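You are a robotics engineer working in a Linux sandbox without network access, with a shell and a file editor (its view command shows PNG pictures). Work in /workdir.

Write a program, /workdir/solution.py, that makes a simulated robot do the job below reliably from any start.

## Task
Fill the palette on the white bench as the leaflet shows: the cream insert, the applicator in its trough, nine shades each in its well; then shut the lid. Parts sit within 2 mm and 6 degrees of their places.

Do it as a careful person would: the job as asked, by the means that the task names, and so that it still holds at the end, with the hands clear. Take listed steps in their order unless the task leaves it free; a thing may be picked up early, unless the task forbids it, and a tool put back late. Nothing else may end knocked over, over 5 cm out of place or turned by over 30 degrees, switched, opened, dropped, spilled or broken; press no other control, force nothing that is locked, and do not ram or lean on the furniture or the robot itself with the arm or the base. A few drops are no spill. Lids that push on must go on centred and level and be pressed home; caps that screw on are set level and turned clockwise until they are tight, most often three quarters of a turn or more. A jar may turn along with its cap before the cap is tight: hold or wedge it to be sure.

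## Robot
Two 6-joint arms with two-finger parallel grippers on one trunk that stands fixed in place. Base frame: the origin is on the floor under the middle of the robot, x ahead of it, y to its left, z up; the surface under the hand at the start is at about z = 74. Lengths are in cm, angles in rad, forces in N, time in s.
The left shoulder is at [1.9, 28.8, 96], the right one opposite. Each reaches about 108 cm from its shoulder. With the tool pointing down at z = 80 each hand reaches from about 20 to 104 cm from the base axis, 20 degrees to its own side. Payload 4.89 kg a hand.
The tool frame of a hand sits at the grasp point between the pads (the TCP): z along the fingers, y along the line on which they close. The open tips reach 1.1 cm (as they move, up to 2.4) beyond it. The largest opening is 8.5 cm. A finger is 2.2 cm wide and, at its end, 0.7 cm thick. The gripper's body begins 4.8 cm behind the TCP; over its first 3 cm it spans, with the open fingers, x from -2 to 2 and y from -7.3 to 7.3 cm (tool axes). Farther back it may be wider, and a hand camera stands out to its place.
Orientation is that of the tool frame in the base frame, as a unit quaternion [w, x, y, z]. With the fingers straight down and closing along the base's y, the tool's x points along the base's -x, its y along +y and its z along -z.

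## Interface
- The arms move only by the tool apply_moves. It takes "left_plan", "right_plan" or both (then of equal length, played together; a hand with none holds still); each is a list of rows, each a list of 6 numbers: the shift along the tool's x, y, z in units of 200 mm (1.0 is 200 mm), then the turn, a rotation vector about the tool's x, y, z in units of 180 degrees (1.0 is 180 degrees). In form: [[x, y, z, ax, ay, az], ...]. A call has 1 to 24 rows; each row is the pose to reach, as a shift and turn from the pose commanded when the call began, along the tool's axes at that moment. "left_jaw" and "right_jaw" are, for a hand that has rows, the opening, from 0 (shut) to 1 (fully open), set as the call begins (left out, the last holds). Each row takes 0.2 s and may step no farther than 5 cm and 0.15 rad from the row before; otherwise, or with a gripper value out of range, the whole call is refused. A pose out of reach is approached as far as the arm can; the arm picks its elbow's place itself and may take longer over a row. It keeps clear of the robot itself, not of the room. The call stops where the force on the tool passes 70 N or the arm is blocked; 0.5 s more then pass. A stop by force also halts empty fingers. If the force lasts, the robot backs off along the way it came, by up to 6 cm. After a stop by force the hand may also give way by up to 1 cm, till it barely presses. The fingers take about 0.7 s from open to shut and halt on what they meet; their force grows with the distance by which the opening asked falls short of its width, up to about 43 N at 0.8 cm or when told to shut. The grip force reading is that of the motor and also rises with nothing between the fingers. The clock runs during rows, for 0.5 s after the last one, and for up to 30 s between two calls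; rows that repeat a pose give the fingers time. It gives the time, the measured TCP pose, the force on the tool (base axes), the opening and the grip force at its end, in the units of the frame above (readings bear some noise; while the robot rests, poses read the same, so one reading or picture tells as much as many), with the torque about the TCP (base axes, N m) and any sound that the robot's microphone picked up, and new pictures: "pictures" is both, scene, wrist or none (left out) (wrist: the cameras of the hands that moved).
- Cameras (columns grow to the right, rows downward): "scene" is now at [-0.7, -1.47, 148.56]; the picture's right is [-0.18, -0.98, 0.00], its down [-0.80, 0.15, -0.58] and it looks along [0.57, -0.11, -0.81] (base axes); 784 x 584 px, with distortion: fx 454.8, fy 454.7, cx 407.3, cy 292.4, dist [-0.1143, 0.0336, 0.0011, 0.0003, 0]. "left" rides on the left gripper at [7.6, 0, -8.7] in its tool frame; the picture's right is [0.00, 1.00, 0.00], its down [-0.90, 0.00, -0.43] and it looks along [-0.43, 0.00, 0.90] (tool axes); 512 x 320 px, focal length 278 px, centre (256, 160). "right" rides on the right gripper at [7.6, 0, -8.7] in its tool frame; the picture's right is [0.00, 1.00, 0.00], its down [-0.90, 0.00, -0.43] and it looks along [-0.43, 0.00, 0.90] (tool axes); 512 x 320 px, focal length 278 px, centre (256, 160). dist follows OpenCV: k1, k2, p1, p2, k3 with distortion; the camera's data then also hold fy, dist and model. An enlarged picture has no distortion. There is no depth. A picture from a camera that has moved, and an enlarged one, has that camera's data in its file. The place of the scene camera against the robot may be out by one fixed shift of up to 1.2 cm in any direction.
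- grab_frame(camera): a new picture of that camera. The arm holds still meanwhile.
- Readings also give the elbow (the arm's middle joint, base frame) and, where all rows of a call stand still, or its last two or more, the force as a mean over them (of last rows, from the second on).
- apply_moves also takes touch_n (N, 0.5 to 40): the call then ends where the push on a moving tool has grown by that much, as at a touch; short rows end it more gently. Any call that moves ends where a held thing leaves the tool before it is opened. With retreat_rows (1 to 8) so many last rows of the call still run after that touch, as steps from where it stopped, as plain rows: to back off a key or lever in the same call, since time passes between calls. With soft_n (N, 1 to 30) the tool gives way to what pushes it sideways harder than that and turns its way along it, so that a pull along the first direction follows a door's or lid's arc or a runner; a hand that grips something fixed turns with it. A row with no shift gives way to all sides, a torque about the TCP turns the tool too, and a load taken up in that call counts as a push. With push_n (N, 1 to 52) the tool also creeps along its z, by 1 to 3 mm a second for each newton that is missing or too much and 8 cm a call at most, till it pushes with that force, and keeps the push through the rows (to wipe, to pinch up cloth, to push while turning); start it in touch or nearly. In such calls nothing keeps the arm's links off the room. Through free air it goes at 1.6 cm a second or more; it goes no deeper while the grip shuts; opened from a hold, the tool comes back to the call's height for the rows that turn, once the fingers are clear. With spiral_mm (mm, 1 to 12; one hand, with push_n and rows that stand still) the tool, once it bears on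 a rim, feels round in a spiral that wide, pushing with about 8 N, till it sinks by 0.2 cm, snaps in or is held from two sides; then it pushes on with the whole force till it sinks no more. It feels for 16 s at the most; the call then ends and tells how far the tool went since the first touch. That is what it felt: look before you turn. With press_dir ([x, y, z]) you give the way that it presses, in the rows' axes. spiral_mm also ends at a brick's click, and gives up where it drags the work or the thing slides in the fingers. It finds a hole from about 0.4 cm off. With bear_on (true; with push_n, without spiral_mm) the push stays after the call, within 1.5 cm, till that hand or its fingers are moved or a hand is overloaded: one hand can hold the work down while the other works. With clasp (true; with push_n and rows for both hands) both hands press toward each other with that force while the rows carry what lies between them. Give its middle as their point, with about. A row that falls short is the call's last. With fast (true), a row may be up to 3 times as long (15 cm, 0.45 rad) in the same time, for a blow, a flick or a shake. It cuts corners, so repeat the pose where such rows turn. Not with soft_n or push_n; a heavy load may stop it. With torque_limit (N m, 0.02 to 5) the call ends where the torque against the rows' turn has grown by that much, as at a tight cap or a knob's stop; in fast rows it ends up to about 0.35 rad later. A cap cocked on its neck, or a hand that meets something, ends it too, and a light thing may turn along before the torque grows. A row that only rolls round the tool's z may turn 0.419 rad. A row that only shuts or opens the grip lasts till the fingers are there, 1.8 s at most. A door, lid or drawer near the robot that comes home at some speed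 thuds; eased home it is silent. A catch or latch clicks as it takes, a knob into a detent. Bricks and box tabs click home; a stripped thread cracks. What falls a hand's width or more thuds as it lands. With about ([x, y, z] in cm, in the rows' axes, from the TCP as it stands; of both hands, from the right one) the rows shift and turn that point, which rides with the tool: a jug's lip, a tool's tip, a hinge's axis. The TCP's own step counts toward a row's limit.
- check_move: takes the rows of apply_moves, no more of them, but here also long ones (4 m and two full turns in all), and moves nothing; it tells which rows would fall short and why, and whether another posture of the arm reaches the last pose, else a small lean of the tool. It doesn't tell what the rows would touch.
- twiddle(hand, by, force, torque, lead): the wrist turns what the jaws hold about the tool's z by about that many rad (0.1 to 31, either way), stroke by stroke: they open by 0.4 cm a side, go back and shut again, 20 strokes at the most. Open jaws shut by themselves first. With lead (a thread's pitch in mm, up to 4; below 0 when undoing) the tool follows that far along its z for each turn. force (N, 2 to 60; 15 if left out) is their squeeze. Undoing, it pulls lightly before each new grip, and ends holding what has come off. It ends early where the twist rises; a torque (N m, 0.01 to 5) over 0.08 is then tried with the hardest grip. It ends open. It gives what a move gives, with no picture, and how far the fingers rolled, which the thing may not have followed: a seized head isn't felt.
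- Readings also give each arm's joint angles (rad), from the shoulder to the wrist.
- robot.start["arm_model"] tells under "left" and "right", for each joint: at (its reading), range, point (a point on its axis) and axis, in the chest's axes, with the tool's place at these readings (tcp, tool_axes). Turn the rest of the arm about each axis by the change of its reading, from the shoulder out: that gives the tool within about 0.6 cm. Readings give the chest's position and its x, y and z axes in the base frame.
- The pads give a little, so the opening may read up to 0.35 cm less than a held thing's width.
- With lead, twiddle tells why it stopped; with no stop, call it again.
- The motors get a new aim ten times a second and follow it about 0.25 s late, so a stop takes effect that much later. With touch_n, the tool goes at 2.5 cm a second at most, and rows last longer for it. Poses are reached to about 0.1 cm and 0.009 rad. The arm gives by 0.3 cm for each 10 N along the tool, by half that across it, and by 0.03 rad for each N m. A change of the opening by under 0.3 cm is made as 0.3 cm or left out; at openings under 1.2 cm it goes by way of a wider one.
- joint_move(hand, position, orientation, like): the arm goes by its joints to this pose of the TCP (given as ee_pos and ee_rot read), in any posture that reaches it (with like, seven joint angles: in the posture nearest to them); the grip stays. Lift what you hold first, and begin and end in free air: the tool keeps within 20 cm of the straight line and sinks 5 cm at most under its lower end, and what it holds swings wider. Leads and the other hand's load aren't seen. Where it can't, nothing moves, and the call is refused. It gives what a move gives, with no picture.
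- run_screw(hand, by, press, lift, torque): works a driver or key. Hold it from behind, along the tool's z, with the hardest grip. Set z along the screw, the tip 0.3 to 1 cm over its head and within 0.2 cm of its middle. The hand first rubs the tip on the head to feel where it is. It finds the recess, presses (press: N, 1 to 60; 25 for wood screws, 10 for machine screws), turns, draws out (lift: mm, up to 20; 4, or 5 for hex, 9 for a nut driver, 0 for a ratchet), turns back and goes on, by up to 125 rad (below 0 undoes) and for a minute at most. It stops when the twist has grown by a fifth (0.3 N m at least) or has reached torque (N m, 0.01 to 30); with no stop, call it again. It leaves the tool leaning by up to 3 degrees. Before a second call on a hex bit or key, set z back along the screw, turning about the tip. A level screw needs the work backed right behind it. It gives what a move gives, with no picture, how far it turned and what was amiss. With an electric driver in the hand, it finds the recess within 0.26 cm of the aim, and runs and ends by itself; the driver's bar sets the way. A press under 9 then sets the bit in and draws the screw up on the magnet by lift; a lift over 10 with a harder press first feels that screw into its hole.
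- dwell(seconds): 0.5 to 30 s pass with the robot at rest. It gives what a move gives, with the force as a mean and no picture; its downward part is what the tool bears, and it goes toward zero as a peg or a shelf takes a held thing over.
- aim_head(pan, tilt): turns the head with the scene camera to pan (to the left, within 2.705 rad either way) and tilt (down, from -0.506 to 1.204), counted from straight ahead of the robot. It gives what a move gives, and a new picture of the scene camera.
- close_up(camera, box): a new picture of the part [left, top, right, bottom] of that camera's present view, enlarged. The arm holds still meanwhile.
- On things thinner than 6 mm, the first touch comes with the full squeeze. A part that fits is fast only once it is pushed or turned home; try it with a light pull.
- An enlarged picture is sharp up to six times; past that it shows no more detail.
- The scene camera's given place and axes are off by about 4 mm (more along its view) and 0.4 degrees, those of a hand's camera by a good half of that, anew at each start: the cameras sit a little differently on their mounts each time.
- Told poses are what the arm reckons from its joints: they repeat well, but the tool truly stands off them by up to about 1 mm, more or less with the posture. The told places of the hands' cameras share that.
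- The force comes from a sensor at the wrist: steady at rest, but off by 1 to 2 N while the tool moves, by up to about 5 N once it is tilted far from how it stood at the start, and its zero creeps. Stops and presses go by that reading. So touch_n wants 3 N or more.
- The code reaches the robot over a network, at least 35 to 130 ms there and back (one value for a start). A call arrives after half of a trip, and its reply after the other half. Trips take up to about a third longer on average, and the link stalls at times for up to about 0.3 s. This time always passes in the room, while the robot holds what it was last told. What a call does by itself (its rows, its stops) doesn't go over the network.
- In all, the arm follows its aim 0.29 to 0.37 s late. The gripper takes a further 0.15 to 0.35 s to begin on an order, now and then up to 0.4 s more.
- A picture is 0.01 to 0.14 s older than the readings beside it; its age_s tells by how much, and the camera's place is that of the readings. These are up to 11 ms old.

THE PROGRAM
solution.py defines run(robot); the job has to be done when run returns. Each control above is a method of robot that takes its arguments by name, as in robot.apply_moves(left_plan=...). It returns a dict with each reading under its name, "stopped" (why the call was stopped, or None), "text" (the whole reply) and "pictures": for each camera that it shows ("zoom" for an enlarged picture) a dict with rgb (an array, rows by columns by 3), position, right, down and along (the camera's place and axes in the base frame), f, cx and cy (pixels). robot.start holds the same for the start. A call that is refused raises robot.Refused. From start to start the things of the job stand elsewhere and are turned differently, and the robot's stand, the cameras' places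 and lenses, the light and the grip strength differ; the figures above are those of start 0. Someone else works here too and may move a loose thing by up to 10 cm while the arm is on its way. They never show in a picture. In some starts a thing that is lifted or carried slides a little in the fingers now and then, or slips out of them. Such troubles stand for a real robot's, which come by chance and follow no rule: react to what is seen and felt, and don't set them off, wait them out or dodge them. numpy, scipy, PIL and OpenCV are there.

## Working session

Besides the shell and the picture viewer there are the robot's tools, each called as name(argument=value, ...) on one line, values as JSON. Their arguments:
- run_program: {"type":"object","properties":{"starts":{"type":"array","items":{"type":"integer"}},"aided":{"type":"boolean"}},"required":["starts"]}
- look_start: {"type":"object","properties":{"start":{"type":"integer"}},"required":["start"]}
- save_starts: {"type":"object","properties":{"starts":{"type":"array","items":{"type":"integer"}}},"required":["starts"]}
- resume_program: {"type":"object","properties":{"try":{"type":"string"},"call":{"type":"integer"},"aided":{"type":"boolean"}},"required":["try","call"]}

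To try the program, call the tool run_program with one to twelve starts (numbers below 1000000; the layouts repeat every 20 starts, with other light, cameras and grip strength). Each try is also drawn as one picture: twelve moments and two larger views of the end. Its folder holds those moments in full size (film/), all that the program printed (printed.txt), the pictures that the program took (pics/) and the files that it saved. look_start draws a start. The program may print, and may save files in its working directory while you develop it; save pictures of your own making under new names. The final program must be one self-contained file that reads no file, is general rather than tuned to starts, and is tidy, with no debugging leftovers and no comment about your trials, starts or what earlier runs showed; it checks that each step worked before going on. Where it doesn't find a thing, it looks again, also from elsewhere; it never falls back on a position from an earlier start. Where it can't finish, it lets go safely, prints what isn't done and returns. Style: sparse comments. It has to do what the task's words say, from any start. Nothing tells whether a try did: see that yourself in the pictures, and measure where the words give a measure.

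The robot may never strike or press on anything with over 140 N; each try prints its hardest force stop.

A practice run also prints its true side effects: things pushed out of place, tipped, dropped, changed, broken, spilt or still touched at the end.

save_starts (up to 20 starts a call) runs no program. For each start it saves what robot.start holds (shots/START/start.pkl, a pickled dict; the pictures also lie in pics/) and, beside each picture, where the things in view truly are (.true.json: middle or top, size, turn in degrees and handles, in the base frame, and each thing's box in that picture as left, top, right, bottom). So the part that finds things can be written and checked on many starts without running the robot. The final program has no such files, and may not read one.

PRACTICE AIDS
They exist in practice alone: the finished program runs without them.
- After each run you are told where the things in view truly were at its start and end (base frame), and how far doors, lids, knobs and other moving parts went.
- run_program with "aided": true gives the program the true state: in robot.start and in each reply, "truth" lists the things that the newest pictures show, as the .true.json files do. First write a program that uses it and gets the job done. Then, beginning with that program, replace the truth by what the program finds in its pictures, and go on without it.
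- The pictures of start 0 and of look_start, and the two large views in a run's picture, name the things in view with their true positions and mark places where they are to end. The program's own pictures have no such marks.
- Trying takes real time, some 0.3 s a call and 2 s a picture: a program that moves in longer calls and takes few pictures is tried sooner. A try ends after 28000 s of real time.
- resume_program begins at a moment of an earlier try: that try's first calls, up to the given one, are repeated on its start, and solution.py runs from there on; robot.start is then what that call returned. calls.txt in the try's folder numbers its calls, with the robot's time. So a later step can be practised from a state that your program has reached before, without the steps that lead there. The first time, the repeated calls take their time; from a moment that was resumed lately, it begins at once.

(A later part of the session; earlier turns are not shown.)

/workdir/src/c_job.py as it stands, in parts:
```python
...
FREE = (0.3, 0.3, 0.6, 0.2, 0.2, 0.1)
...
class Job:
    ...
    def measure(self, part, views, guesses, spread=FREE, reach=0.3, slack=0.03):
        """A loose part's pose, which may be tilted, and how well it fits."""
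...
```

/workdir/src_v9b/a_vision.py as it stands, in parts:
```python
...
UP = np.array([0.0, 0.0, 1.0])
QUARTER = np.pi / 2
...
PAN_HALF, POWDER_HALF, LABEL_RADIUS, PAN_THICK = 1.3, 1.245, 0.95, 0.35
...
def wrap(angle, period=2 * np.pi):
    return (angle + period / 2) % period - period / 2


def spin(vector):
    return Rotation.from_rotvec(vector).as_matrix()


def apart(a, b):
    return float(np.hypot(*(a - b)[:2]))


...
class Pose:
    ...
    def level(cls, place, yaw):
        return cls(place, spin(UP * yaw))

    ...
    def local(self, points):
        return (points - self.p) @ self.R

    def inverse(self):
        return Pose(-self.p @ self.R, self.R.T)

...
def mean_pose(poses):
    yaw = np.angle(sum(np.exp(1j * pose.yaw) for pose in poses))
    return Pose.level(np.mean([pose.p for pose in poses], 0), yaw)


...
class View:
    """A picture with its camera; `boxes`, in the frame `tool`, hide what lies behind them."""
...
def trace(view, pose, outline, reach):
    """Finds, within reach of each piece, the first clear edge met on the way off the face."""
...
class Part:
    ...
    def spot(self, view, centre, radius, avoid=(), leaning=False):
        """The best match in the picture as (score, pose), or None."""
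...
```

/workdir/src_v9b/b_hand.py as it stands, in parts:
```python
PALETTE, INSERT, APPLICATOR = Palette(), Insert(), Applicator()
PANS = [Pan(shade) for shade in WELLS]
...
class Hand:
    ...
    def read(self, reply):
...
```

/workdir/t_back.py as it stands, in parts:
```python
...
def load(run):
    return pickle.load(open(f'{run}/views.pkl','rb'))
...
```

```bash
cd /workdir && cat > t_check.py <<'EOF'
import pickle,cv2,numpy as np,glob,re,sys,time
exec(open('src/a_vision.py').read()+open('src/b_hand.py').read()+open('src/c_job.py').read())
P=r'<(-?[\d.]+) (-?[\d.]+) (-?[\d.]+) y(-?[\d.]+) t([\d.]+)>'
by={p.name:p for p in PANS+[INSERT,APPLICATOR]}
def pose_of(m): m=np.array(m,float); return Pose.level(m[:3],np.radians(m[3]))
def d(pose,place):
    if pose is None: return 'None'
    o=place.local(pose.p); n=pose.R[:,2]@place.R
    return 'off %5.2f %5.2f z%5.2f t%.2f yaw%4.0f %s'%(*o,pose.tilt,np.degrees(wrap(pose.yaw-place.yaw,QUARTER)),'S' if seated(pose,place) else '-')
def seated(pose,place): return pose is not None and apart(pose.p,place.p)<0.25 and pose.p[2]+PAN_HALF*pose.tilt<place.p[2]+0.19
J=Job.__new__(Job)
SP=(0.2,0.2,0.3,0.1,0.1,0.05)
N=0
for run in sorted(sum([glob.glob(f'runs/{r}*') for r in sys.argv[1:]],[])):
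    try: L=pickle.load(open(run+'/views.pkl','rb'))
    except Exception: continue
    T=open(run+'/trace.txt').read().splitlines()
    def V(i):
        e=L[i]; return View(dict(e['pic'],rgb=cv2.imdecode(e['pic']['rgb'],1)),e['white'],e['mount'],e['tool'] and Pose(*e['tool']),e['boxes'])
    for k,l in enumerate(T):
        if '< check' not in l: continue
        name=l.split('check')[1].split()[1]; part=by[name]
        if part not in PANS: continue
        N+=1
        ids=re.findall(r'V(\d+)',l)
        ms=[x for x in T[max(0,k-400):k] if '< measure ' in x and ' '+name+' ' in x and '(V%s '%ids[0] in x]
        if not ms: continue
        first=ms[0]; share=float(first.rstrip(')').split()[-1])
        if share>=0.95: continue
        place=pose_of(re.findall(P,first)[0])
        fps={i:[x for x in T[max(0,k-400):k] if 'find_place' in x and ' V%s '%i in x][-1] for i in ids}
        fs={i:pose_of(re.findall(P,x)[0]) for i,x in fps.items()}
        mean=mean_pose(list(fs.values())); views=[]
        for i in ids:
            v=V(int(i)); v.camera=mean@fs[i].inverse()@v.camera; views.append(v)
        t0=time.time()
        a=J.measure(part,views,[place],SP,0.2,0.005)
        hung=[Pose(place([0.3*x,0.3*y,0.2]),place.R@spin([0.12*y,-0.12*x,0])) for x,y in ((1,0),(-1,0),(0,1),(0,-1))]
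        b=J.measure(part,views,hung,SP,0.2,0.005)
        g=[m[1] for v in views if (m:=part.spot(v,place.p+0.2*UP,1.5))]
        c=J.measure(part,views,g,FREE,0.3,0.005)
        kind='wide' if 'insert' in fps[ids[0]] else 'near'
        print(run[5:],kind,name[:6].ljust(6),'|',d(a[0],place),'%.2f'%a[1],'|',d(b[0],place),'%.2f'%b[1],'|',d(c[0],place),'%.2f'%c[1],flush=True)
print(N,'checks')
EOF
timeout 560 python3 t_check.py 068 069 | sed 's/_start//' | cut -c1-190
```

```text
068172 near ivory  | off -0.04  0.07 z 0.02 t0.01 yaw   0 S 0.83 | off -0.04  0.07 z 0.02 t0.01 yaw   0 S 0.85 | off -0.04  0.07 z 0.02 t0.01 yaw   0 S 0.83
068172 near pink   | off  0.14  0.03 z 0.15 t0.13 yaw   0 - 0.85 | off -0.33  0.03 z 0.21 t0.13 yaw   1 - 1.00 | off -0.33  0.03 z 0.21 t0.13 yaw   1 - 1.00
068172 near pink   | off -0.11 -0.03 z 0.15 t0.25 yaw   2 - 0.69 | off -0.32 -0.04 z 0.21 t0.13 yaw   1 - 1.00 | off -0.32 -0.04 z 0.21 t0.13 yaw   1 - 1.00
068172 near pink   | off  0.16 -0.03 z 0.17 t0.17 yaw   0 - 0.75 | off  0.13 -0.04 z 0.10 t0.10 yaw  -0 - 0.73 | off -0.60 -0.04 z 0.22 t0.14 yaw   1 - 1.00
068172 near pink   | off  0.16 -0.04 z 0.15 t0.15 yaw  -0 - 0.71 | off -0.50 -0.04 z 0.22 t0.14 yaw  -0 - 1.00 | off -0.50 -0.04 z 0.22 t0.14 yaw  -0 - 1.00
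068172 wide peach  | off  0.16 -0.13 z 0.10 t0.01 yaw  -0 S 0.88 | off  0.16 -0.13 z 0.10 t0.02 yaw  -0 S 0.88 | off  0.16 -0.13 z 0.10 t0.01 yaw   5 S 0.92
068172 wide lemon  | off  0.13 -0.20 z 0.08 t0.04 yaw   1 S 0.76 | off  0.14 -0.20 z 0.12 t0.03 yaw   1 S 0.86 | off  0.14 -0.19 z 0.11 t0.03 yaw   1 S 0.77
068172 wide peach  | off  0.00  0.07 z 0.08 t0.01 yaw  -0 S 0.94 | off  0.00  0.07 z 0.08 t0.00 yaw   0 S 0.94 | off  0.00  0.07 z 0.08 t0.01 yaw   5 S 0.92
068172 wide lemon  | off -0.04 -0.00 z 0.22 t0.11 yaw   0 - 0.73 | off -0.01 -0.01 z 0.17 t0.09 yaw   1 - 0.73 | off -0.04 -0.00 z 0.22 t0.11 yaw   0 - 0.77
068172 wide pink   | off  0.07 -0.04 z 0.11 t0.02 yaw   0 S 0.90 | off  0.07 -0.04 z 0.11 t0.03 yaw   0 S 0.96 | off  0.07 -0.04 z 0.11 t0.02 yaw   0 S 0.92
068172 near lilac  | off  0.02  0.08 z 0.03 t0.00 yaw   0 S 0.92 | off  0.02  0.08 z 0.03 t0.00 yaw   0 S 0.94 | off  0.02  0.08 z 0.03 t0.00 yaw   0 S 0.94
068172 wide lemon  | off -0.01  0.01 z 0.11 t0.05 yaw   1 S 0.88 | off  0.05  0.03 z-0.18 t0.30 yaw  -0 - 0.77 | off -0.01  0.01 z 0.08 t0.04 yaw   1 S 0.72
068172 wide pink   | off  0.04 -0.08 z 0.11 t0.03 yaw   0 S 0.81 | off  0.04 -0.08 z 0.11 t0.01 yaw  -0 S 0.81 | off  0.04 -0.08 z 0.11 t0.03 yaw   0 S 0.81
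068172 wide coral  | off  0.06  0.09 z 0.08 t0.01 yaw  -0 S 0.94 | off  0.06  0.09 z 0.08 t0.02 yaw  -0 S 0.94 | off  0.05  0.09 z 0.08 t0.01 yaw   6 S 0.92
068172 wide marigo | off -0.01  0.03 z 0.10 t0.03 yaw  -0 S 0.90 | off -0.01  0.03 z 0.10 t0.03 yaw  -0 S 0.90 | off -0.01  0.03 z 0.10 t0.03 yaw  -0 S 0.92
068172 wide lilac  | off -0.01  0.14 z 0.18 t0.02 yaw   0 - 0.89 | off -0.01  0.14 z 0.18 t0.02 yaw  -0 - 0.92 | off -0.01  0.14 z 0.17 t0.02 yaw   0 - 0.92
068173 near ivory  | off -0.06 -0.02 z 0.04 t0.01 yaw  -0 S 0.81 | off -0.06 -0.02 z 0.04 t0.01 yaw  -0 S 0.85 | off -0.06 -0.02 z 0.04 t0.00 yaw  -0 S 0.83
068173 wide lemon  | off  0.05  0.00 z 0.13 t0.06 yaw  -1 - 0.79 | off -0.09 -0.02 z 0.17 t0.09 yaw  -1 - 0.89 | off  0.05  0.01 z 0.13 t0.05 yaw  -1 - 0.84
068173 wide pink   | off  0.10 -0.10 z-0.01 t0.03 yaw   0 S 0.81 | off  0.09 -0.10 z-0.01 t0.02 yaw   0 S 0.85 | off  0.09 -0.10 z-0.01 t0.03 yaw   0 S 0.81
068173 wide coral  | off -0.08 -0.06 z 0.04 t0.01 yaw   0 S 0.94 | off -0.08 -0.06 z 0.04 t0.02 yaw   0 S 0.94 | off -0.08 -0.06 z 0.04 t0.01 yaw -16 S 0.92
068173 wide marigo | off  0.02 -0.01 z 0.12 t0.06 yaw  -1 - 0.83 | off  0.02 -0.03 z 0.11 t0.06 yaw  -1 - 0.91 | off  0.01 -0.03 z 0.10 t0.06 yaw  -1 S 0.89
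068173 wide lemon  | off  0.05 -0.00 z 0.11 t0.07 yaw  -0 - 0.79 | off  0.05 -0.00 z 0.11 t0.07 yaw  -0 - 0.79 | off  0.05  0.00 z 0.12 t0.06 yaw  -1 - 0.86
068173 wide pink   | off  0.05 -0.03 z 0.12 t0.04 yaw   0 S 0.77 | off  0.06 -0.04 z 0.11 t0.04 yaw   0 S 0.77 | off  0.04 -0.03 z 0.17 t0.04 yaw   0 - 0.75
068173 wide coral  | off -0.09 -0.07 z 0.04 t0.01 yaw   0 S 0.90 | off -0.09 -0.07 z 0.04 t0.02 yaw   0 S 0.90 | off -0.08 -0.07 z 0.03 t0.01 yaw -16 S 0.90
068173 wide marigo | off  0.01 -0.04 z 0.08 t0.04 yaw  -1 S 0.83 | off  0.02 -0.03 z 0.09 t0.06 yaw  -1 S 0.96 | off  0.01 -0.04 z 0.10 t0.06 yaw  -1 S 0.96
068173 wide lilac  | off -0.07 -0.01 z 0.17 t0.04 yaw  -0 - 0.86 | off -0.08  0.00 z 0.13 t0.07 yaw  -1 - 0.86 | off -0.03 -0.00 z 0.17 t0.05 yaw  -0 - 0.73
068174 near ivory  | off -0.01  0.05 z-0.05 t0.06 yaw  -1 S 0.92 | off -0.01  0.06 z-0.05 t0.06 yaw  -1 S 0.92 | off -0.01  0.06 z-0.05 t0.06 yaw  -1 S 0.92
068174 wide lemon  | off -0.06 -0.05 z 0.10 t0.17 yaw  -1 - 0.67 | off -0.06 -0.05 z 0.08 t0.19 yaw  -1 - 0.73 | off -0.07 -0.04 z 0.09 t0.18 yaw  -1 - 0.71
068174 wide lemon  | off -0.07 -0.04 z 0.15 t0.09 yaw  -0 - 0.78 | off -0.07 -0.04 z 0.13 t0.14 yaw  -1 - 0.69 | off -0.07 -0.04 z 0.13 t0.14 yaw  -1 - 0.69
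068174 wide pink   | off  0.08  0.07 z 0.15 t0.13 yaw   1 - 0.73 | off  0.11  0.09 z 0.07 t0.02 yaw   0 S 0.83 | off  0.09  0.06 z 0.15 t0.13 yaw   1 - 0.73
068174 wide coral  | off -0.04  0.01 z 0.09 t0.00 yaw   0 S 0.92 | off -0.04  0.01 z 0.09 t0.00 yaw   0 S 0.94 | off -0.04  0.01 z 0.09 t0.00 yaw -18 S 0.94
068174 wide marigo | off  0.02 -0.06 z 0.16 t0.06 yaw   1 - 0.79 | off  0.01 -0.06 z 0.13 t0.04 yaw   1 S 0.85 | off  0.01 -0.06 z 0.13 t0.04 yaw   1 S 0.88
068174 wide lilac  | off -0.08 -0.03 z 0.08 t0.11 yaw   1 - 0.73 | off -0.09  0.08 z 0.12 t0.02 yaw  -0 S 0.89 | off  0.01 -0.03 z 0.09 t0.04 yaw  -0 S 0.91
068175 near ivory  | off -0.00  0.02 z-0.05 t0.08 yaw  -0 S 0.79 | off  0.04  0.05 z 0.03 t0.01 yaw   0 S 0.94 | off -0.00  0.01 z-0.05 t0.08 yaw  -0 S 0.81
068175 wide peach  | off  0.01 -0.01 z 0.06 t0.01 yaw   0 S 0.93 | off  0.01 -0.01 z 0.07 t0.00 yaw  -0 S 0.96 | off  0.01 -0.01 z 0.07 t0.00 yaw -28 S 0.89
068175 wide lemon  | off  0.05 -0.01 z 0.15 t0.04 yaw  -0 - 0.84 | off  0.04 -0.01 z 0.15 t0.02 yaw  -0 S 0.84 | off  0.05 -0.00 z 0.14 t0.04 yaw  -0 - 0.91
068175 wide lilac  | off -0.02 -0.00 z 0.09 t0.00 yaw   0 S 0.73 | off -0.03  0.02 z 0.18 t0.05 yaw   0 - 0.73 | off -0.08 -0.06 z 0.07 t0.02 yaw   1 S 0.73
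068177 near ivory  | off  0.01  0.05 z-0.05 t0.08 yaw   0 S 0.85 | off  0.01  0.05 z-0.05 t0.08 yaw   0 S 0.88 | off  0.01  0.05 z-0.05 t0.08 yaw   0 S 0.85
068177 wide peach  | off  0.11  0.05 z 0.11 t0.03 yaw  -0 S 0.79 | off  0.11  0.04 z 0.12 t0.04 yaw  -2 S 0.85 | off  0.11  0.05 z 0.11 t0.03 yaw  -7 S 0.88
068177 wide lemon  | off  0.08  0.06 z 0.15 t0.04 yaw  -0 - 0.90 | off  0.09  0.07 z 0.15 t0.04 yaw  -0 - 0.90 | off  0.08  0.06 z 0.15 t0.04 yaw  -0 - 0.88
068177 wide pink   | off  0.18  0.03 z 0.23 t0.06 yaw   1 - 0.73 | off  0.15  0.12 z 0.08 t0.02 yaw   1 S 0.73 | off  0.18  0.03 z 0.23 t0.08 yaw   1 - 0.75
068177 wide marigo | off -0.11  0.00 z 0.14 t0.05 yaw   0 - 0.92 | off -0.11  0.00 z 0.14 t0.05 yaw   0 - 0.92 | off -0.11  0.00 z 0.14 t0.06 yaw   0 - 0.92
068177 wide lilac  | off  0.11 -0.06 z 0.15 t0.05 yaw  -1 - 0.84 | off  0.11 -0.06 z 0.15 t0.06 yaw  -0 - 0.87 | off  0.11 -0.06 z 0.15 t0.05 yaw  -1 - 0.82
068178 near lemon  | off -0.16 -0.04 z 0.15 t0.14 yaw   1 - 0.85 | off  0.33 -0.02 z 0.21 t0.12 yaw   2 - 1.00 | off  0.33 -0.02 z 0.21 t0.12 yaw   2 - 1.00
068178 near lemon  | off -0.13 -0.02 z 0.10 t0.21 yaw   0 - 0.79 | off  0.32 -0.02 z 0.20 t0.12 yaw   2 - 1.00 | off  0.32 -0.02 z 0.20 t0.12 yaw   2 - 1.00
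068178 near lemon  | off -0.17  0.06 z 0.07 t0.08 yaw   1 S 0.75 | off  0.42  0.04 z 0.20 t0.13 yaw   0 - 1.00 | off  0.42  0.04 z 0.20 t0.13 yaw   0 - 1.00
068178 near lemon  | off  0.10  0.04 z 0.06 t0.22 yaw   5 - 0.71 | off  0.22  0.01 z 0.19 t0.12 yaw   1 - 1.00 | off  0.22  0.01 z 0.19 t0.12 yaw   1 - 1.00
068178 near lemon  | off -0.19 -0.20 z-0.03 t0.02 yaw   1 - 0.81 | off -0.16 -0.21 z-0.10 t0.11 yaw  -0 - 0.73 | off  0.35  0.35 z 0.31 t0.18 yaw  34 - 1.00
068178 near lemon  | off -0.19 -0.18 z-0.04 t0.03 yaw   0 - 0.77 | off -0.17 -0.19 z-0.12 t0.12 yaw  -1 - 0.73 | off  0.34  0.36 z 0.31 t0.18 yaw  32 - 1.00
068178 wide lemon  | off -0.07 -0.20 z-0.04 t0.11 yaw   2 S 0.56 | off -0.09 -0.29 z 0.09 t0.12 yaw   2 - 0.75 | off  0.40  0.33 z 0.38 t0.20 yaw  33 - 0.98
068178 near lemon  | off -0.19 -0.19 z-0.05 t0.03 yaw   0 - 0.81 | off -0.17 -0.19 z-0.11 t0.11 yaw  -1 - 0.69 | off  0.34  0.36 z 0.30 t0.18 yaw  32 - 1.00
068178 near lemon  | off -0.17 -0.18 z-0.10 t0.07 yaw   0 S 0.73 | off -0.19 -0.21 z-0.00 t0.01 yaw   0 - 0.77 | off  0.35  0.27 z 0.34 t0.01 yaw  31 - 1.00
068178 wide peach  | off -0.03 -0.02 z 0.07 t0.01 yaw   0 S 0.92 | off -0.02 -0.02 z 0.07 t0.01 yaw  -0 S 0.94 | off -0.03 -0.02 z 0.07 t0.01 yaw  11 S 0.92
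068178 wide lemon  | off -0.06 -0.09 z-0.07 t0.10 yaw   1 S 0.51 | off -0.21 -0.16 z 0.20 t0.14 yaw   1 - 0.76 | off  0.33  0.30 z 0.41 t0.02 yaw  31 - 0.97
068178 near lemon  | off -0.18 -0.19 z-0.08 t0.06 yaw   0 - 0.79 | off -0.20 -0.21 z 0.01 t0.03 yaw  -0 - 0.75 | off  0.35  0.27 z 0.33 t0.01 yaw  31 - 1.00
068178 near lemon  | off -0.18 -0.16 z-0.08 t0.05 yaw   1 S 0.65 | off -0.20 -0.21 z-0.09 t0.09 yaw  -1 - 0.77 | off  0.32  0.33 z 0.33 t0.02 yaw  30 - 1.00
068178 wide lemon  | off -0.07 -0.11 z-0.05 t0.08 yaw   1 S 0.63 | off -0.25 -0.19 z 0.27 t0.27 yaw  -1 - 0.74 | off  0.32  0.35 z 0.39 t0.04 yaw  30 - 0.97
068178 near lemon  | off -0.18 -0.18 z-0.06 t0.04 yaw   0 - 0.75 | off -0.14  0.32 z 0.33 t0.52 yaw  -3 - 0.65 | off  0.32  0.33 z 0.34 t0.03 yaw  30 - 1.00
068178 wide peach  | off -0.03 -0.01 z 0.11 t0.02 yaw   0 S 0.90 | off -0.03 -0.00 z 0.10 t0.00 yaw   0 S 0.92 | off -0.03 -0.01 z 0.11 t0.02 yaw  10 S 0.90
068178 wide lemon  | off -0.09 -0.13 z-0.02 t0.08 yaw   0 S 0.60 | off  0.36 -0.25 z 0.29 t0.18 yaw  10 - 0.70 | off  0.27  0.14 z 0.35 t0.16 yaw  13 - 0.90
068178 near lemon  | off -0.16 -0.14 z-0.08 t0.06 yaw  -0 S 0.67 | off  0.28  0.16 z 0.28 t0.15 yaw  13 - 1.00 | off  0.28  0.16 z 0.28 t0.15 yaw  14 - 1.00
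068178 wide pink   | off  0.05 -0.18 z 0.21 t0.05 yaw   1 - 0.79 | off  0.05 -0.18 z 0.21 t0.05 yaw   0 - 0.75 | off  0.05 -0.18 z 0.21 t0.05 yaw   1 - 0.81
068178 wide coral  | off -0.08 -0.15 z 0.11 t0.03 yaw  -0 S 0.90 | off -0.09 -0.15 z 0.11 t0.03 yaw   0 S 0.90 | off -0.08 -0.14 z 0.09 t0.01 yaw  11 S 0.92
068178 wide lilac  | off  0.06 -0.01 z 0.12 t0.09 yaw   0 - 0.71 | off  0.07  0.03 z 0.11 t0.10 yaw   0 - 0.90 | off  0.06 -0.01 z 0.12 t0.09 yaw   0 - 0.71
068178 wide peach  | off  0.01  0.10 z 0.09 t0.01 yaw   0 S 0.90 | off  0.01  0.10 z 0.09 t0.00 yaw   0 S 0.90 | off  0.01  0.09 z 0.08 t0.01 yaw  10 S 0.90
068178 wide lemon  | off  0.02  0.08 z 0.14 t0.03 yaw  -0 S 0.89 | off  0.02  0.08 z 0.13 t0.03 yaw  -1 S 0.89 | off  0.02  0.08 z 0.15 t0.01 yaw  -1 S 0.84
068178 wide pink   | off  0.06 -0.10 z 0.09 t0.09 yaw   0 - 0.85 | off  0.07 -0.09 z 0.05 t0.05 yaw   0 S 0.90 | off  0.06 -0.10 z 0.10 t0.10 yaw   0 - 0.88
068178 wide coral  | off  0.04  0.04 z 0.07 t0.00 yaw   0 S 0.90 | off  0.04  0.04 z 0.09 t0.02 yaw   2 S 0.94 | off  0.04  0.04 z 0.07 t0.01 yaw   9 S 0.92
068178 wide marigo | off  0.04  0.08 z 0.12 t0.04 yaw  -0 S 0.92 | off  0.04  0.08 z 0.12 t0.03 yaw  -0 S 0.94 | off  0.04  0.08 z 0.12 t0.04 yaw  -0 S 0.92
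068178 wide lilac  | off  0.05 -0.01 z 0.16 t0.09 yaw  -1 - 0.81 | off  0.05 -0.00 z 0.17 t0.09 yaw  -1 - 0.81 | off  0.05 -0.01 z 0.16 t0.09 yaw  -1 - 0.81
068179 near ivory  | off -0.05 -0.04 z 0.05 t0.00 yaw  -1 S 0.85 | off -0.05 -0.04 z 0.05 t0.00 yaw  -1 S 0.85 | off -0.05 -0.04 z 0.05 t0.00 yaw  -1 S 0.85
068179 wide peach  | off -0.02  0.09 z 0.05 t0.01 yaw   0 S 0.85 | off -0.02  0.09 z 0.05 t0.01 yaw   1 S 0.90 | off -0.02  0.09 z 0.05 t0.02 yaw  -8 S 0.90
068179 wide peach  | off -0.01  0.08 z 0.07 t0.01 yaw   0 S 0.90 | off -0.01  0.08 z 0.07 t0.01 yaw   0 S 0.90 | off -0.02  0.08 z 0.08 t0.02 yaw  -8 S 0.88
068179 wide lemon  | off -0.03  0.00 z 0.21 t0.02 yaw   1 - 0.64 | off -0.13 -0.00 z 0.17 t0.13 yaw   1 - 0.66 | off -0.12 -0.03 z 0.14 t0.13 yaw   1 - 0.62
068179 wide pink   | off -0.04  0.08 z 0.09 t0.05 yaw   1 S 0.75 | off -0.10  0.12 z 0.02 t0.03 yaw   0 S 0.79 | off -0.09  0.12 z 0.03 t0.03 yaw   0 S 0.83
068179 wide coral  | off -0.03 -0.00 z 0.05 t0.00 yaw  -0 S 0.88 | off -0.03 -0.00 z 0.06 t0.00 yaw   0 S 0.88 | off -0.03 -0.00 z 0.05 t0.01 yaw  -8 S 0.96
068179 wide marigo | off -0.00  0.03 z 0.16 t0.06 yaw   1 - 0.73 | off -0.01  0.02 z 0.17 t0.05 yaw   0 - 0.77 | off -0.03  0.01 z 0.17 t0.08 yaw  -0 - 0.77
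068179 wide lilac  | off -0.10  0.05 z 0.12 t0.06 yaw  -1 - 0.79 | off -0.10  0.05 z 0.09 t0.05 yaw  -1 S 0.81 | off -0.10  0.05 z 0.11 t0.08 yaw  -2 - 0.81
068181 near ivory  | off -0.04  0.04 z-0.06 t0.08 yaw   0 S 0.88 | off  0.00  0.04 z-0.06 t0.08 yaw   0 S 0.83 | off -0.04  0.04 z-0.06 t0.08 yaw   0 S 0.83
068181 wide peach  | off -0.09  0.08 z 0.07 t0.01 yaw  -0 S 0.92 | off -0.09  0.08 z 0.07 t0.01 yaw   0 S 0.94 | off -0.09  0.08 z 0.07 t0.01 yaw  -5 S 0.90
068181 wide lemon  | off -0.16 -0.01 z 0.15 t0.03 yaw  -0 - 0.83 | off -0.17 -0.01 z 0.16 t0.04 yaw  -0 - 0.81 | off -0.16 -0.01 z 0.16 t0.03 yaw  -0 - 0.83
068181 wide peach  | off -0.09  0.10 z 0.08 t0.00 yaw  -0 S 0.90 | off -0.09  0.10 z 0.08 t0.01 yaw  -0 S 0.90 | off -0.09  0.10 z 0.08 t0.00 yaw  -5 S 0.92
068181 wide lemon  | off -0.16  0.05 z 0.10 t0.01 yaw  -1 S 0.85 | off -0.16  0.06 z 0.07 t0.02 yaw  -1 S 0.90 | off -0.16  0.05 z 0.10 t0.01 yaw  -1 S 0.85
068181 wide pink   | off -0.01 -0.02 z 0.19 t0.05 yaw  -1 - 0.71 | off  0.04 -0.02 z 0.21 t0.06 yaw  -1 - 0.65 | off -0.07 -0.03 z 0.17 t0.05 yaw  -0 - 0.65
068181 wide coral  | off -0.03 -0.07 z 0.07 t0.01 yaw  -0 S 0.90 | off -0.03 -0.07 z 0.07 t0.01 yaw   0 S 0.92 | off -0.03 -0.07 z 0.07 t0.01 yaw  -5 S 0.94
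068181 wide marigo | off  0.09  0.01 z 0.17 t0.08 yaw   1 - 0.73 | off  0.07  0.04 z 0.13 t0.05 yaw   1 - 0.77 | off  0.09  0.01 z 0.18 t0.10 yaw   1 - 0.75
068181 wide lilac  | off -0.02 -0.02 z 0.18 t0.01 yaw   0 - 0.78 | off  0.01 -0.02 z 0.18 t0.02 yaw   0 - 0.76 | off -0.02 -0.02 z 0.18 t0.02 yaw   0 - 0.71
068181 wide peach  | off -0.09  0.10 z 0.07 t0.01 yaw  -0 S 0.90 | off -0.09  0.10 z 0.07 t0.01 yaw  -0 S 0.90 | off -0.09  0.10 z 0.07 t0.01 yaw -12 S 0.94
068181 wide lemon  | off -0.15  0.03 z 0.11 t0.00 yaw  -0 S 0.88 | off -0.15  0.03 z 0.12 t0.02 yaw  -0 S 0.88 | off -0.16  0.01 z 0.16 t0.05 yaw  -0 - 0.80
068181 wide pink   | off -0.02 -0.02 z 0.22 t0.02 yaw   1 - 0.73 | off -0.04  0.03 z 0.08 t0.07 yaw  -1 S 0.71 | off  0.06 -0.02 z 0.20 t0.08 yaw  -0 - 0.79
068181 wide coral  | off -0.04 -0.07 z 0.07 t0.01 yaw  -0 S 0.92 | off -0.04 -0.07 z 0.07 t0.01 yaw  -0 S 0.92 | off -0.04 -0.07 z 0.06 t0.01 yaw -11 S 0.92
068181 wide marigo | off  0.08  0.06 z 0.12 t0.06 yaw   0 - 0.94 | off  0.08  0.06 z 0.12 t0.06 yaw   0 - 0.96 | off  0.08  0.06 z 0.12 t0.06 yaw   0 - 0.92
068181 wide lilac  | off  0.00 -0.04 z 0.17 t0.01 yaw   1 S 0.69 | off  0.01 -0.05 z 0.16 t0.03 yaw   1 - 0.74 | off  0.03 -0.05 z 0.16 t0.03 yaw   2 - 0.72
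068181 wide peach  | off -0.10  0.09 z 0.07 t0.01 yaw  -0 S 0.94 | off -0.10  0.09 z 0.07 t0.01 yaw  -0 S 0.92 | off -0.10  0.09 z 0.07 t0.01 yaw -11 S 0.92
068181 wide lemon  | off -0.16 -0.00 z 0.17 t0.07 yaw  -0 - 0.85 | off -0.16  0.08 z 0.04 t0.03 yaw  -0 S 0.90 | off -0.16  0.00 z 0.17 t0.07 yaw  -1 - 0.83
068181 wide pink   | off -0.05  0.02 z 0.17 t0.04 yaw  -0 - 0.75 | off -0.00  0.01 z 0.24 t0.04 yaw   1 - 0.79 | off -0.01  0.00 z 0.23 t0.03 yaw   1 - 0.85
< truncated lines 97-303 >
...2
069172 wide coral  | off -0.19 -0.22 z 0.06 t0.00 yaw   0 - 0.94 | off -0.19 -0.22 z 0.06 t0.01 yaw   0 - 0.94 | off -0.19 -0.22 z 0.06 t0.00 yaw  -7 - 0.90
069172 wide marigo | off -0.14 -0.08 z 0.17 t0.08 yaw  -0 - 0.92 | off -0.14 -0.09 z 0.15 t0.06 yaw  -0 - 0.92 | off -0.14 -0.08 z 0.17 t0.08 yaw  -0 - 0.92
069172 wide peach  | off  0.11  0.01 z 0.07 t0.02 yaw   0 S 0.90 | off  0.11  0.01 z 0.07 t0.02 yaw   0 S 0.92 | off  0.11  0.01 z 0.07 t0.01 yaw  -7 S 0.94
069172 wide lemon  | off  0.18  0.04 z 0.21 t0.12 yaw   0 - 0.80 | off  0.16  0.02 z 0.13 t0.06 yaw   0 - 0.82 | off  0.18  0.04 z 0.21 t0.12 yaw   0 - 0.82
069172 wide pink   | off -0.06 -0.08 z 0.11 t0.02 yaw   0 S 0.85 | off -0.07 -0.08 z 0.11 t0.02 yaw   0 S 0.85 | off -0.06 -0.08 z 0.12 t0.00 yaw   0 S 0.88
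069172 wide coral  | off -0.05 -0.00 z 0.07 t0.00 yaw   0 S 0.88 | off -0.04 -0.00 z 0.07 t0.01 yaw  -0 S 0.92 | off -0.05  0.00 z 0.07 t0.00 yaw  -9 S 0.94
069172 wide marigo | off -0.01  0.14 z 0.16 t0.07 yaw   0 - 0.90 | off -0.01  0.14 z 0.17 t0.07 yaw   0 - 0.90 | off -0.01  0.14 z 0.17 t0.07 yaw   0 - 0.90
069172 wide peach  | off  0.10  0.02 z 0.07 t0.02 yaw   0 S 0.92 | off  0.10  0.02 z 0.07 t0.02 yaw   0 S 0.96 | off  0.10  0.02 z 0.07 t0.01 yaw  -8 S 0.98
069172 wide lemon  | off  0.16  0.04 z 0.15 t0.06 yaw   0 - 0.84 | off  0.15  0.02 z 0.11 t0.03 yaw   0 S 0.76 | off  0.15  0.03 z 0.12 t0.03 yaw   0 S 0.73
069172 wide pink   | off  0.03 -0.10 z 0.13 t0.02 yaw   0 S 0.88 | off  0.03 -0.10 z 0.13 t0.02 yaw   0 S 0.88 | off  0.03 -0.10 z 0.13 t0.02 yaw   0 S 0.85
069172 wide coral  | off  0.04 -0.01 z 0.08 t0.01 yaw   0 S 0.90 | off  0.04 -0.01 z 0.08 t0.01 yaw  -0 S 0.90 | off  0.04 -0.01 z 0.07 t0.00 yaw  -7 S 0.94
069172 wide marigo | off  0.08  0.12 z 0.15 t0.07 yaw   0 - 0.88 | off  0.06  0.10 z 0.10 t0.02 yaw  -0 S 0.83 | off  0.08  0.12 z 0.15 t0.07 yaw   0 - 0.90
069172 wide lilac  | off  0.09  0.12 z 0.07 t0.05 yaw  -0 S 0.84 | off  0.09  0.13 z 0.07 t0.04 yaw  -0 S 0.86 | off  0.09  0.12 z 0.06 t0.05 yaw  -0 S 0.86
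069172 wide peach  | off  0.16 -0.08 z 0.07 t0.01 yaw  -0 S 0.92 | off  0.16 -0.08 z 0.07 t0.01 yaw  -0 S 0.94 | off  0.16 -0.07 z 0.07 t0.02 yaw  -8 S 0.90
069172 wide lemon  | off  0.24 -0.08 z 0.23 t0.12 yaw   0 - 0.86 | off  0.24 -0.03 z 0.21 t0.12 yaw   0 - 0.84 | off  0.24 -0.03 z 0.21 t0.12 yaw   0 - 0.86
069172 wide pink   | off -0.03 -0.15 z 0.12 t0.03 yaw   0 S 0.88 | off  0.03 -0.15 z 0.11 t0.08 yaw   0 - 0.92 | off  0.02 -0.15 z 0.12 t0.07 yaw   0 - 0.94
069172 wide coral  | off  0.00 -0.08 z 0.07 t0.01 yaw  -0 S 0.90 | off  0.00 -0.08 z 0.07 t0.01 yaw  -0 S 0.92 | off  0.00 -0.08 z 0.06 t0.00 yaw  -8 S 0.94
069172 wide marigo | off  0.03  0.07 z 0.16 t0.06 yaw   0 - 0.88 | off  0.03  0.07 z 0.16 t0.06 yaw   0 - 0.94 | off  0.03  0.07 z 0.15 t0.06 yaw  -0 - 0.94
069172 wide lilac  | off  0.14  0.00 z 0.08 t0.10 yaw  -1 - 0.86 | off  0.14  0.04 z 0.05 t0.03 yaw   0 S 0.91 | off  0.14  0.00 z 0.08 t0.10 yaw  -1 - 0.83
069172 wide peach  | off  0.07  0.03 z 0.06 t0.02 yaw  -0 S 0.90 | off  0.06  0.03 z 0.07 t0.01 yaw   1 S 0.92 | off  0.07  0.03 z 0.07 t0.02 yaw  -8 S 0.90
069172 wide lemon  | off  0.13  0.05 z 0.18 t0.09 yaw  -0 - 0.77 | off  0.12  0.04 z 0.12 t0.05 yaw  -0 S 0.84 | off  0.12  0.04 z 0.12 t0.04 yaw  -0 S 0.79
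069172 wide pink   | off -0.06 -0.08 z 0.12 t0.01 yaw  -0 S 0.85 | off -0.06 -0.08 z 0.12 t0.02 yaw  -0 S 0.85 | off -0.05 -0.08 z 0.13 t0.01 yaw  -0 S 0.85
069172 wide coral  | off -0.05 -0.01 z 0.06 t0.00 yaw  -0 S 0.94 | off -0.05 -0.01 z 0.06 t0.00 yaw  -0 S 0.94 | off -0.05 -0.01 z 0.06 t0.00 yaw  -7 S 0.92
069172 wide marigo | off -0.00  0.14 z 0.16 t0.07 yaw   0 - 0.90 | off -0.01  0.14 z 0.16 t0.07 yaw   0 - 0.88 | off -0.01  0.14 z 0.16 t0.07 yaw   0 - 0.88
069172 wide lilac  | off  0.10  0.10 z 0.07 t0.08 yaw   0 S 0.82 | off  0.10  0.14 z 0.04 t0.03 yaw  -0 S 0.87 | off  0.10  0.13 z 0.04 t0.03 yaw  -0 S 0.85
069172 wide peach  | off  0.00  0.07 z 0.06 t0.02 yaw   0 S 0.90 | off  0.00  0.07 z 0.06 t0.02 yaw  -0 S 0.92 | off  0.00  0.07 z 0.05 t0.01 yaw  -6 S 0.92
069172 wide lemon  | off  0.08  0.02 z 0.10 t0.04 yaw  -0 S 0.78 | off  0.09  0.03 z 0.11 t0.04 yaw   0 S 0.84 | off  0.08  0.02 z 0.10 t0.04 yaw   0 S 0.78
069172 wide pink   | off -0.06  0.04 z 0.11 t0.03 yaw  -0 S 0.88 | off -0.05  0.04 z 0.13 t0.02 yaw  -0 S 0.81 | off -0.02  0.07 z 0.22 t0.10 yaw  -0 - 0.77
069172 wide coral  | off  0.08 -0.00 z 0.05 t0.01 yaw   0 S 0.94 | off  0.06 -0.01 z 0.06 t0.03 yaw   0 S 0.96 | off  0.07 -0.00 z 0.05 t0.00 yaw  -6 S 0.94
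069172 wide marigo | off  0.09  0.08 z 0.10 t0.04 yaw  -0 S 0.88 | off  0.09  0.08 z 0.10 t0.04 yaw  -0 S 0.88 | off  0.09  0.08 z 0.10 t0.04 yaw  -0 S 0.88
069172 wide lilac  | off  0.06 -0.08 z 0.16 t0.04 yaw   0 - 0.67 | off  0.09 -0.16 z 0.03 t0.05 yaw  -0 S 0.83 | off  0.08 -0.12 z 0.09 t0.06 yaw   0 S 0.78
069175 near ivory  | off  0.05 -0.07 z 0.06 t0.17 yaw  -1 - 0.71 | off  0.03  0.27 z 0.18 t0.11 yaw  -4 - 0.92 | off  0.03  0.27 z 0.18 t0.11 yaw  -4 - 0.92
069175 near ivory  | off  0.05 -0.07 z 0.00 t0.15 yaw   0 - 0.73 | off  0.01  0.43 z 0.17 t0.12 yaw  -1 - 0.94 | off  0.01  0.43 z 0.17 t0.12 yaw  -1 - 0.94
069175 near ivory  | off  0.04 -0.07 z 0.02 t0.17 yaw   0 - 0.73 | off  0.01  0.42 z 0.18 t0.12 yaw  -1 - 0.94 | off  0.01  0.42 z 0.18 t0.12 yaw  -1 - 0.94
069175 near ivory  | off -0.01 -0.00 z-0.05 t0.06 yaw   0 S 0.81 | off -0.04 -0.03 z 0.01 t0.01 yaw   0 S 0.92 | off -0.00 -0.00 z-0.06 t0.07 yaw  -0 S 0.85
069175 near peach  | off -0.10 -0.08 z 0.21 t0.20 yaw   2 - 0.42 | off  0.42  0.01 z 0.20 t0.13 yaw  -0 - 1.00 | off  0.42  0.01 z 0.20 t0.13 yaw -32 - 1.00
069175 near peach  | off  0.14  0.09 z 0.01 t0.40 yaw   1 - 0.58 | off  0.34 -0.00 z 0.21 t0.13 yaw   0 - 1.00 | off  0.34 -0.00 z 0.21 t0.13 yaw -33 - 1.00
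069175 near peach  | off -0.17  0.24 z-0.13 t0.19 yaw  -0 - 0.54 | off  0.41 -0.04 z 0.22 t0.13 yaw   0 - 1.00 | off  0.41 -0.04 z 0.22 t0.13 yaw -33 - 1.00
069175 near peach  | off -0.26  0.01 z-0.34 t0.27 yaw   0 - 0.29 | off -0.20  0.27 z-0.03 t0.12 yaw  -0 - 0.60 | off  0.82  0.01 z 0.26 t0.16 yaw -35 - 1.00
069175 wide peach  | off -0.16 -0.30 z 0.11 t0.02 yaw  -0 - 0.91 | off -0.16 -0.30 z 0.11 t0.02 yaw  -0 - 0.93 | off -0.16 -0.30 z 0.10 t0.01 yaw -37 - 0.93
069175 wide peach  | off -0.04 -0.10 z 0.09 t0.01 yaw  -0 S 0.92 | off -0.04 -0.10 z 0.10 t0.01 yaw  -0 S 0.92 | off -0.04 -0.10 z 0.09 t0.01 yaw -38 S 0.96
069175 near lemon  | off  0.08 -0.14 z 0.13 t0.15 yaw  -0 - 0.79 | off  0.08  0.27 z 0.21 t0.13 yaw   0 - 1.00 | off  0.08  0.27 z 0.21 t0.13 yaw   0 - 1.00
069175 wide peach  | off -0.04 -0.11 z 0.11 t0.01 yaw  -0 S 0.93 | off -0.04 -0.11 z 0.11 t0.01 yaw  -0 S 0.91 | off -0.04 -0.11 z 0.11 t0.01 yaw -38 S 0.93
069175 wide lemon  | off  0.04 -0.01 z 0.18 t0.09 yaw   1 - 0.80 | off  0.05 -0.01 z 0.18 t0.09 yaw   1 - 0.76 | off  0.07 -0.08 z 0.13 t0.13 yaw   4 - 0.72
069175 near pink   | off  0.13  0.06 z 0.10 t0.22 yaw   1 - 0.69 | off -0.40  0.05 z 0.21 t0.13 yaw   0 - 1.00 | off -0.40  0.05 z 0.21 t0.13 yaw   0 - 1.00
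069175 wide peach  | off -0.04 -0.10 z 0.09 t0.02 yaw  -0 S 0.85 | off -0.03 -0.09 z 0.08 t0.03 yaw   2 S 0.88 | off -0.05 -0.10 z 0.09 t0.02 yaw -36 S 0.92
069175 wide lemon  | off  0.07 -0.01 z 0.08 t0.01 yaw  -0 S 0.83 | off  0.10 -0.04 z 0.00 t0.09 yaw   2 S 0.85 | off  0.06 -0.01 z 0.09 t0.02 yaw  -0 S 0.89
069175 wide peach  | off -0.04 -0.04 z 0.08 t0.01 yaw  -0 S 0.91 | off -0.03 -0.04 z 0.09 t0.03 yaw   1 S 0.89 | off -0.04 -0.05 z 0.07 t0.03 yaw -36 S 0.96
069175 wide lemon  | off  0.06 -0.04 z 0.12 t0.03 yaw  -0 S 0.80 | off  0.06 -0.02 z 0.13 t0.02 yaw  -0 S 0.89 | off  0.06 -0.03 z 0.13 t0.02 yaw  -0 S 0.78
069175 wide pink   | off -0.02  0.02 z 0.08 t0.01 yaw   1 S 0.70 | off -0.01  0.03 z 0.04 t0.03 yaw   0 S 0.78 | off  0.00 -0.02 z 0.03 t0.15 yaw   2 - 0.72
069175 wide coral  | off  0.05  0.07 z 0.08 t0.02 yaw   0 S 0.94 | off  0.05  0.07 z 0.08 t0.02 yaw  -0 S 0.96 | off  0.05  0.07 z 0.08 t0.01 yaw -37 S 0.94
069175 near berry  | off  0.17  0.14 z 0.05 t0.14 yaw   0 - 0.69 | off  0.17  0.21 z 0.24 t0.16 yaw   0 - 1.00 | off  0.17  0.21 z 0.24 t0.16 yaw -38 - 1.00
069175 wide peach  | off -0.04 -0.05 z 0.10 t0.01 yaw   0 S 0.89 | off -0.04 -0.05 z 0.10 t0.01 yaw  -0 S 0.91 | off -0.03 -0.05 z 0.10 t0.01 yaw -37 S 0.91
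069175 wide lemon  | off  0.05 -0.00 z 0.18 t0.08 yaw   0 - 0.80 | off  0.05 -0.00 z 0.18 t0.08 yaw   0 - 0.78 | off  0.05 -0.00 z 0.18 t0.08 yaw   0 - 0.80
069175 wide pink   | off -0.02  0.01 z 0.12 t0.02 yaw   1 S 0.87 | off -0.02  0.01 z 0.13 t0.03 yaw   1 S 0.83 | off -0.02  0.02 z 0.11 t0.02 yaw   1 S 0.89
069175 wide coral  | off  0.05  0.06 z 0.09 t0.01 yaw   0 S 0.94 | off  0.05  0.06 z 0.09 t0.01 yaw   0 S 0.94 | off  0.05  0.06 z 0.09 t0.01 yaw -36 S 0.96
069175 wide marigo | off -0.03  0.04 z 0.11 t0.02 yaw  -1 S 0.91 | off -0.03  0.04 z 0.11 t0.02 yaw  -1 S 0.91 | off -0.03  0.04 z 0.11 t0.02 yaw  -1 S 0.91
069175 wide lilac  | off  0.02 -0.02 z 0.13 t0.07 yaw  -0 - 0.79 | off  0.02 -0.02 z 0.13 t0.06 yaw  -0 - 0.83 | off  0.01 -0.02 z 0.12 t0.07 yaw  -0 - 0.85
069175 wide peach  | off  0.08 -0.12 z 0.11 t0.03 yaw  -0 S 0.89 | off  0.08 -0.12 z 0.11 t0.03 yaw   0 S 0.89 | off  0.07 -0.12 z 0.10 t0.01 yaw -37 S 0.91
069175 wide lemon  | off  0.01 -0.09 z 0.00 t0.12 yaw   1 S 0.71 | off -0.05 -0.14 z 0.13 t0.11 yaw   1 - 0.72 | off -0.01 -0.11 z 0.03 t0.12 yaw   1 S 0.70
069175 wide pink   | off  0.01 -0.09 z 0.19 t0.08 yaw  -0 - 0.84 | off  0.01 -0.09 z 0.18 t0.08 yaw  -0 - 0.84 | off  0.01 -0.09 z 0.19 t0.08 yaw  -0 - 0.82
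069175 wide lilac  | off -0.03 -0.04 z 0.14 t0.09 yaw  -1 - 0.85 | off -0.02 -0.05 z 0.14 t0.08 yaw  -1 - 0.90 | off -0.03 -0.04 z 0.14 t0.09 yaw  -1 - 0.85
069178 near ivory  | off  0.12 -0.02 z-0.27 t0.21 yaw   2 S 0.62 | off  0.01 -0.35 z 0.16 t0.13 yaw  -0 - 0.90 | off  0.01 -0.35 z 0.16 t0.13 yaw  -0 - 0.90
069178 near ivory  | off  0.05  0.02 z-0.08 t0.09 yaw   0 S 0.96 | off  0.05  0.02 z-0.08 t0.09 yaw   0 S 0.96 | off  0.05  0.02 z-0.08 t0.09 yaw   1 S 0.96
069178 wide peach  | off -0.08 -0.03 z 0.11 t0.02 yaw  -0 S 0.87 | off -0.08 -0.03 z 0.12 t0.03 yaw   1 S 0.89 | off -0.08 -0.03 z 0.11 t0.02 yaw  45 S 0.89
069178 near lemon  | off -0.03  0.24 z-0.54 t0.11 yaw   3 S 0.77 | off -0.27 -0.02 z 0.21 t0.13 yaw   4 - 1.00 | off -0.27 -0.02 z 0.22 t0.14 yaw   4 - 1.00
069178 near coral  | off  0.29 -0.00 z 0.04 t0.09 yaw  -2 - 0.58 | off  0.36 -0.00 z 0.19 t0.13 yaw   0 - 0.98 | off  0.36 -0.00 z 0.19 t0.13 yaw -44 - 0.98
069178 wide peach  | off -0.08 -0.09 z 0.09 t0.01 yaw   0 S 0.80 | off -0.07 -0.09 z 0.10 t0.03 yaw   1 S 0.87 | off -0.08 -0.09 z 0.09 t0.02 yaw -42 S 0.82
069178 wide lemon  | off -0.08 -0.06 z 0.18 t0.08 yaw  -1 - 0.85 | off -0.08 -0.06 z 0.19 t0.07 yaw  -0 - 0.88 | off -0.08 -0.06 z 0.18 t0.08 yaw  -0 - 0.88
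069178 wide pink   | off -0.15 -0.06 z 0.16 t0.09 yaw  -1 - 0.82 | off -0.15 -0.06 z 0.17 t0.09 yaw  -1 - 0.82 | off -0.14 -0.06 z 0.17 t0.09 yaw  -1 - 0.80
069178 wide peach  | off  0.02 -0.04 z 0.10 t0.02 yaw  -0 S 0.85 | off  0.02 -0.04 z 0.11 t0.02 yaw   0 S 0.83 | off  0.02 -0.04 z 0.10 t0.02 yaw -39 S 0.85
069178 wide lemon  | off  0.01  0.03 z 0.21 t0.07 yaw   0 - 0.90 | off  0.02  0.03 z 0.19 t0.08 yaw   0 - 0.96 | off  0.01  0.03 z 0.20 t0.07 yaw   0 - 0.90
069178 wide pink   | off -0.03 -0.06 z 0.14 t0.10 yaw  -0 - 0.77 | off -0.04 -0.06 z 0.18 t0.06 yaw  -0 - 0.92 | off -0.02 -0.05 z 0.13 t0.13 yaw  -1 - 0.69
069178 wide peach  | off  0.05 -0.05 z 0.12 t0.02 yaw  -0 S 0.79 | off  0.04 -0.05 z 0.13 t0.04 yaw  -1 S 0.84 | off  0.05 -0.05 z 0.11 t0.02 yaw -40 S 0.87
069178 wide lemon  | off  0.03 -0.09 z 0.21 t0.05 yaw  -1 - 0.88 | off  0.04 -0.10 z 0.20 t0.07 yaw  -1 - 0.81 | off  0.03 -0.09 z 0.21 t0.05 yaw  -1 - 0.88
069178 wide pink   | off  0.00 -0.07 z 0.17 t0.06 yaw   0 - 0.79 | off -0.00 -0.07 z 0.17 t0.05 yaw   1 - 0.77 | off  0.00 -0.07 z 0.18 t0.06 yaw   1 - 0.83
069178 wide coral  | off  0.00 -0.05 z 0.09 t0.01 yaw  -0 S 0.92 | off  0.01 -0.05 z 0.09 t0.01 yaw   1 S 0.92 | off  0.01 -0.05 z 0.09 t0.01 yaw -41 S 0.94
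069178 wide marigo | off  0.02 -0.08 z 0.16 t0.05 yaw   0 - 0.96 | off  0.02 -0.08 z 0.15 t0.04 yaw   1 - 0.96 | off  0.02 -0.08 z 0.16 t0.05 yaw   1 - 0.96
069178 wide lilac  | off  0.00 -0.01 z 0.04 t0.02 yaw   0 S 0.90 | off  0.07  0.07 z 0.17 t0.12 yaw   0 - 0.98 | off  0.00 -0.01 z 0.04 t0.01 yaw  -0 S 0.94
069178 wide peach  | off  0.06 -0.08 z 0.14 t0.05 yaw  -0 - 0.89 | off  0.06 -0.08 z 0.13 t0.05 yaw  -0 - 0.91 | off  0.06 -0.07 z 0.12 t0.03 yaw -39 S 0.91
069178 wide lemon  | off -0.01 -0.07 z 0.31 t0.07 yaw   1 - 0.88 | off -0.01 -0.07 z 0.30 t0.07 yaw   1 - 0.88 | off -0.01 -0.08 z 0.31 t0.07 yaw   1 - 0.88
069178 wide pink   | off  0.00 -0.07 z 0.19 t0.08 yaw  -0 - 0.82 | off  0.06 -0.09 z 0.15 t0.14 yaw  -3 - 0.78 | off  0.05 -0.08 z 0.17 t0.15 yaw  -3 - 0.74
069178 wide coral  | off  0.04 -0.08 z 0.11 t0.02 yaw   0 S 0.94 | off  0.05 -0.08 z 0.11 t0.03 yaw   0 S 0.94 | off  0.04 -0.08 z 0.11 t0.02 yaw -38 S 0.88
069178 wide lilac  | off  0.07  0.04 z 0.15 t0.09 yaw   1 - 0.77 | off  0.08  0.06 z 0.16 t0.11 yaw   0 - 1.00 | off  0.01  0.00 z 0.04 t0.01 yaw   0 S 0.90
069178 wide peach  | off  0.06 -0.06 z 0.13 t0.04 yaw   0 S 0.85 | off  0.06 -0.04 z 0.15 t0.02 yaw  -1 S 0.89 | off  0.06 -0.05 z 0.12 t0.03 yaw -40 S 0.83
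069178 wide lemon  | off  0.04 -0.07 z 0.18 t0.03 yaw  -0 - 0.85 | off -0.01 -0.05 z 0.30 t0.07 yaw   1 - 0.90 | off  0.04 -0.08 z 0.17 t0.04 yaw  -1 - 0.88
069178 wide pink   | off  0.02 -0.05 z 0.28 t0.06 yaw   0 - 0.74 | off -0.01 -0.08 z 0.19 t0.08 yaw  -0 - 0.70 | off -0.01 -0.07 z 0.21 t0.08 yaw  -1 - 0.72
069178 wide coral  | off  0.02 -0.08 z 0.12 t0.04 yaw   0 S 0.90 | off  0.02 -0.08 z 0.14 t0.04 yaw  -0 - 0.92 | off  0.01 -0.07 z 0.10 t0.01 yaw -38 S 0.90
069178 wide lilac  | off -0.01  0.00 z 0.06 t0.02 yaw   0 S 0.85 | off  0.06  0.06 z 0.17 t0.11 yaw  -0 - 0.96 | off -0.01  0.00 z 0.05 t0.02 yaw   0 S 0.88
069178 wide peach  | off  0.06 -0.05 z 0.10 t0.04 yaw   0 S 0.87 | off  0.06 -0.05 z 0.11 t0.04 yaw   0 S 0.93 | off  0.06 -0.04 z 0.09 t0.02 yaw -39 S 0.87
069178 wide lemon  | off -0.02 -0.05 z 0.28 t0.07 yaw   1 - 0.90 | off -0.02 -0.05 z 0.28 t0.07 yaw   1 - 0.85 | off -0.02 -0.05 z 0.28 t0.07 yaw   0 - 0.85
069178 wide pink   | off -0.01 -0.10 z 0.17 t0.09 yaw  -1 - 0.76 | off -0.01 -0.09 z 0.17 t0.09 yaw  -1 - 0.78 | off -0.01 -0.09 z 0.17 t0.09 yaw  -1 - 0.78
069178 wide coral  | off  0.02 -0.10 z 0.09 t0.02 yaw   0 S 0.94 | off  0.02 -0.10 z 0.09 t0.02 yaw   0 S 0.96 | off  0.02 -0.10 z 0.09 t0.02 yaw -39 S 0.88
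069178 wide marigo | off -0.05 -0.04 z 0.10 t0.03 yaw   1 S 0.91 | off -0.05 -0.03 z 0.10 t0.03 yaw   1 S 0.91 | off -0.05 -0.03 z 0.09 t0.02 yaw   0 S 0.94
069178 wide lilac  | off  0.00 -0.01 z 0.04 t0.01 yaw   0 S 0.90 | off  0.06  0.05 z 0.15 t0.10 yaw   0 - 0.94 | off  0.00 -0.01 z 0.04 t0.01 yaw   0 S 0.90
864 checks
```

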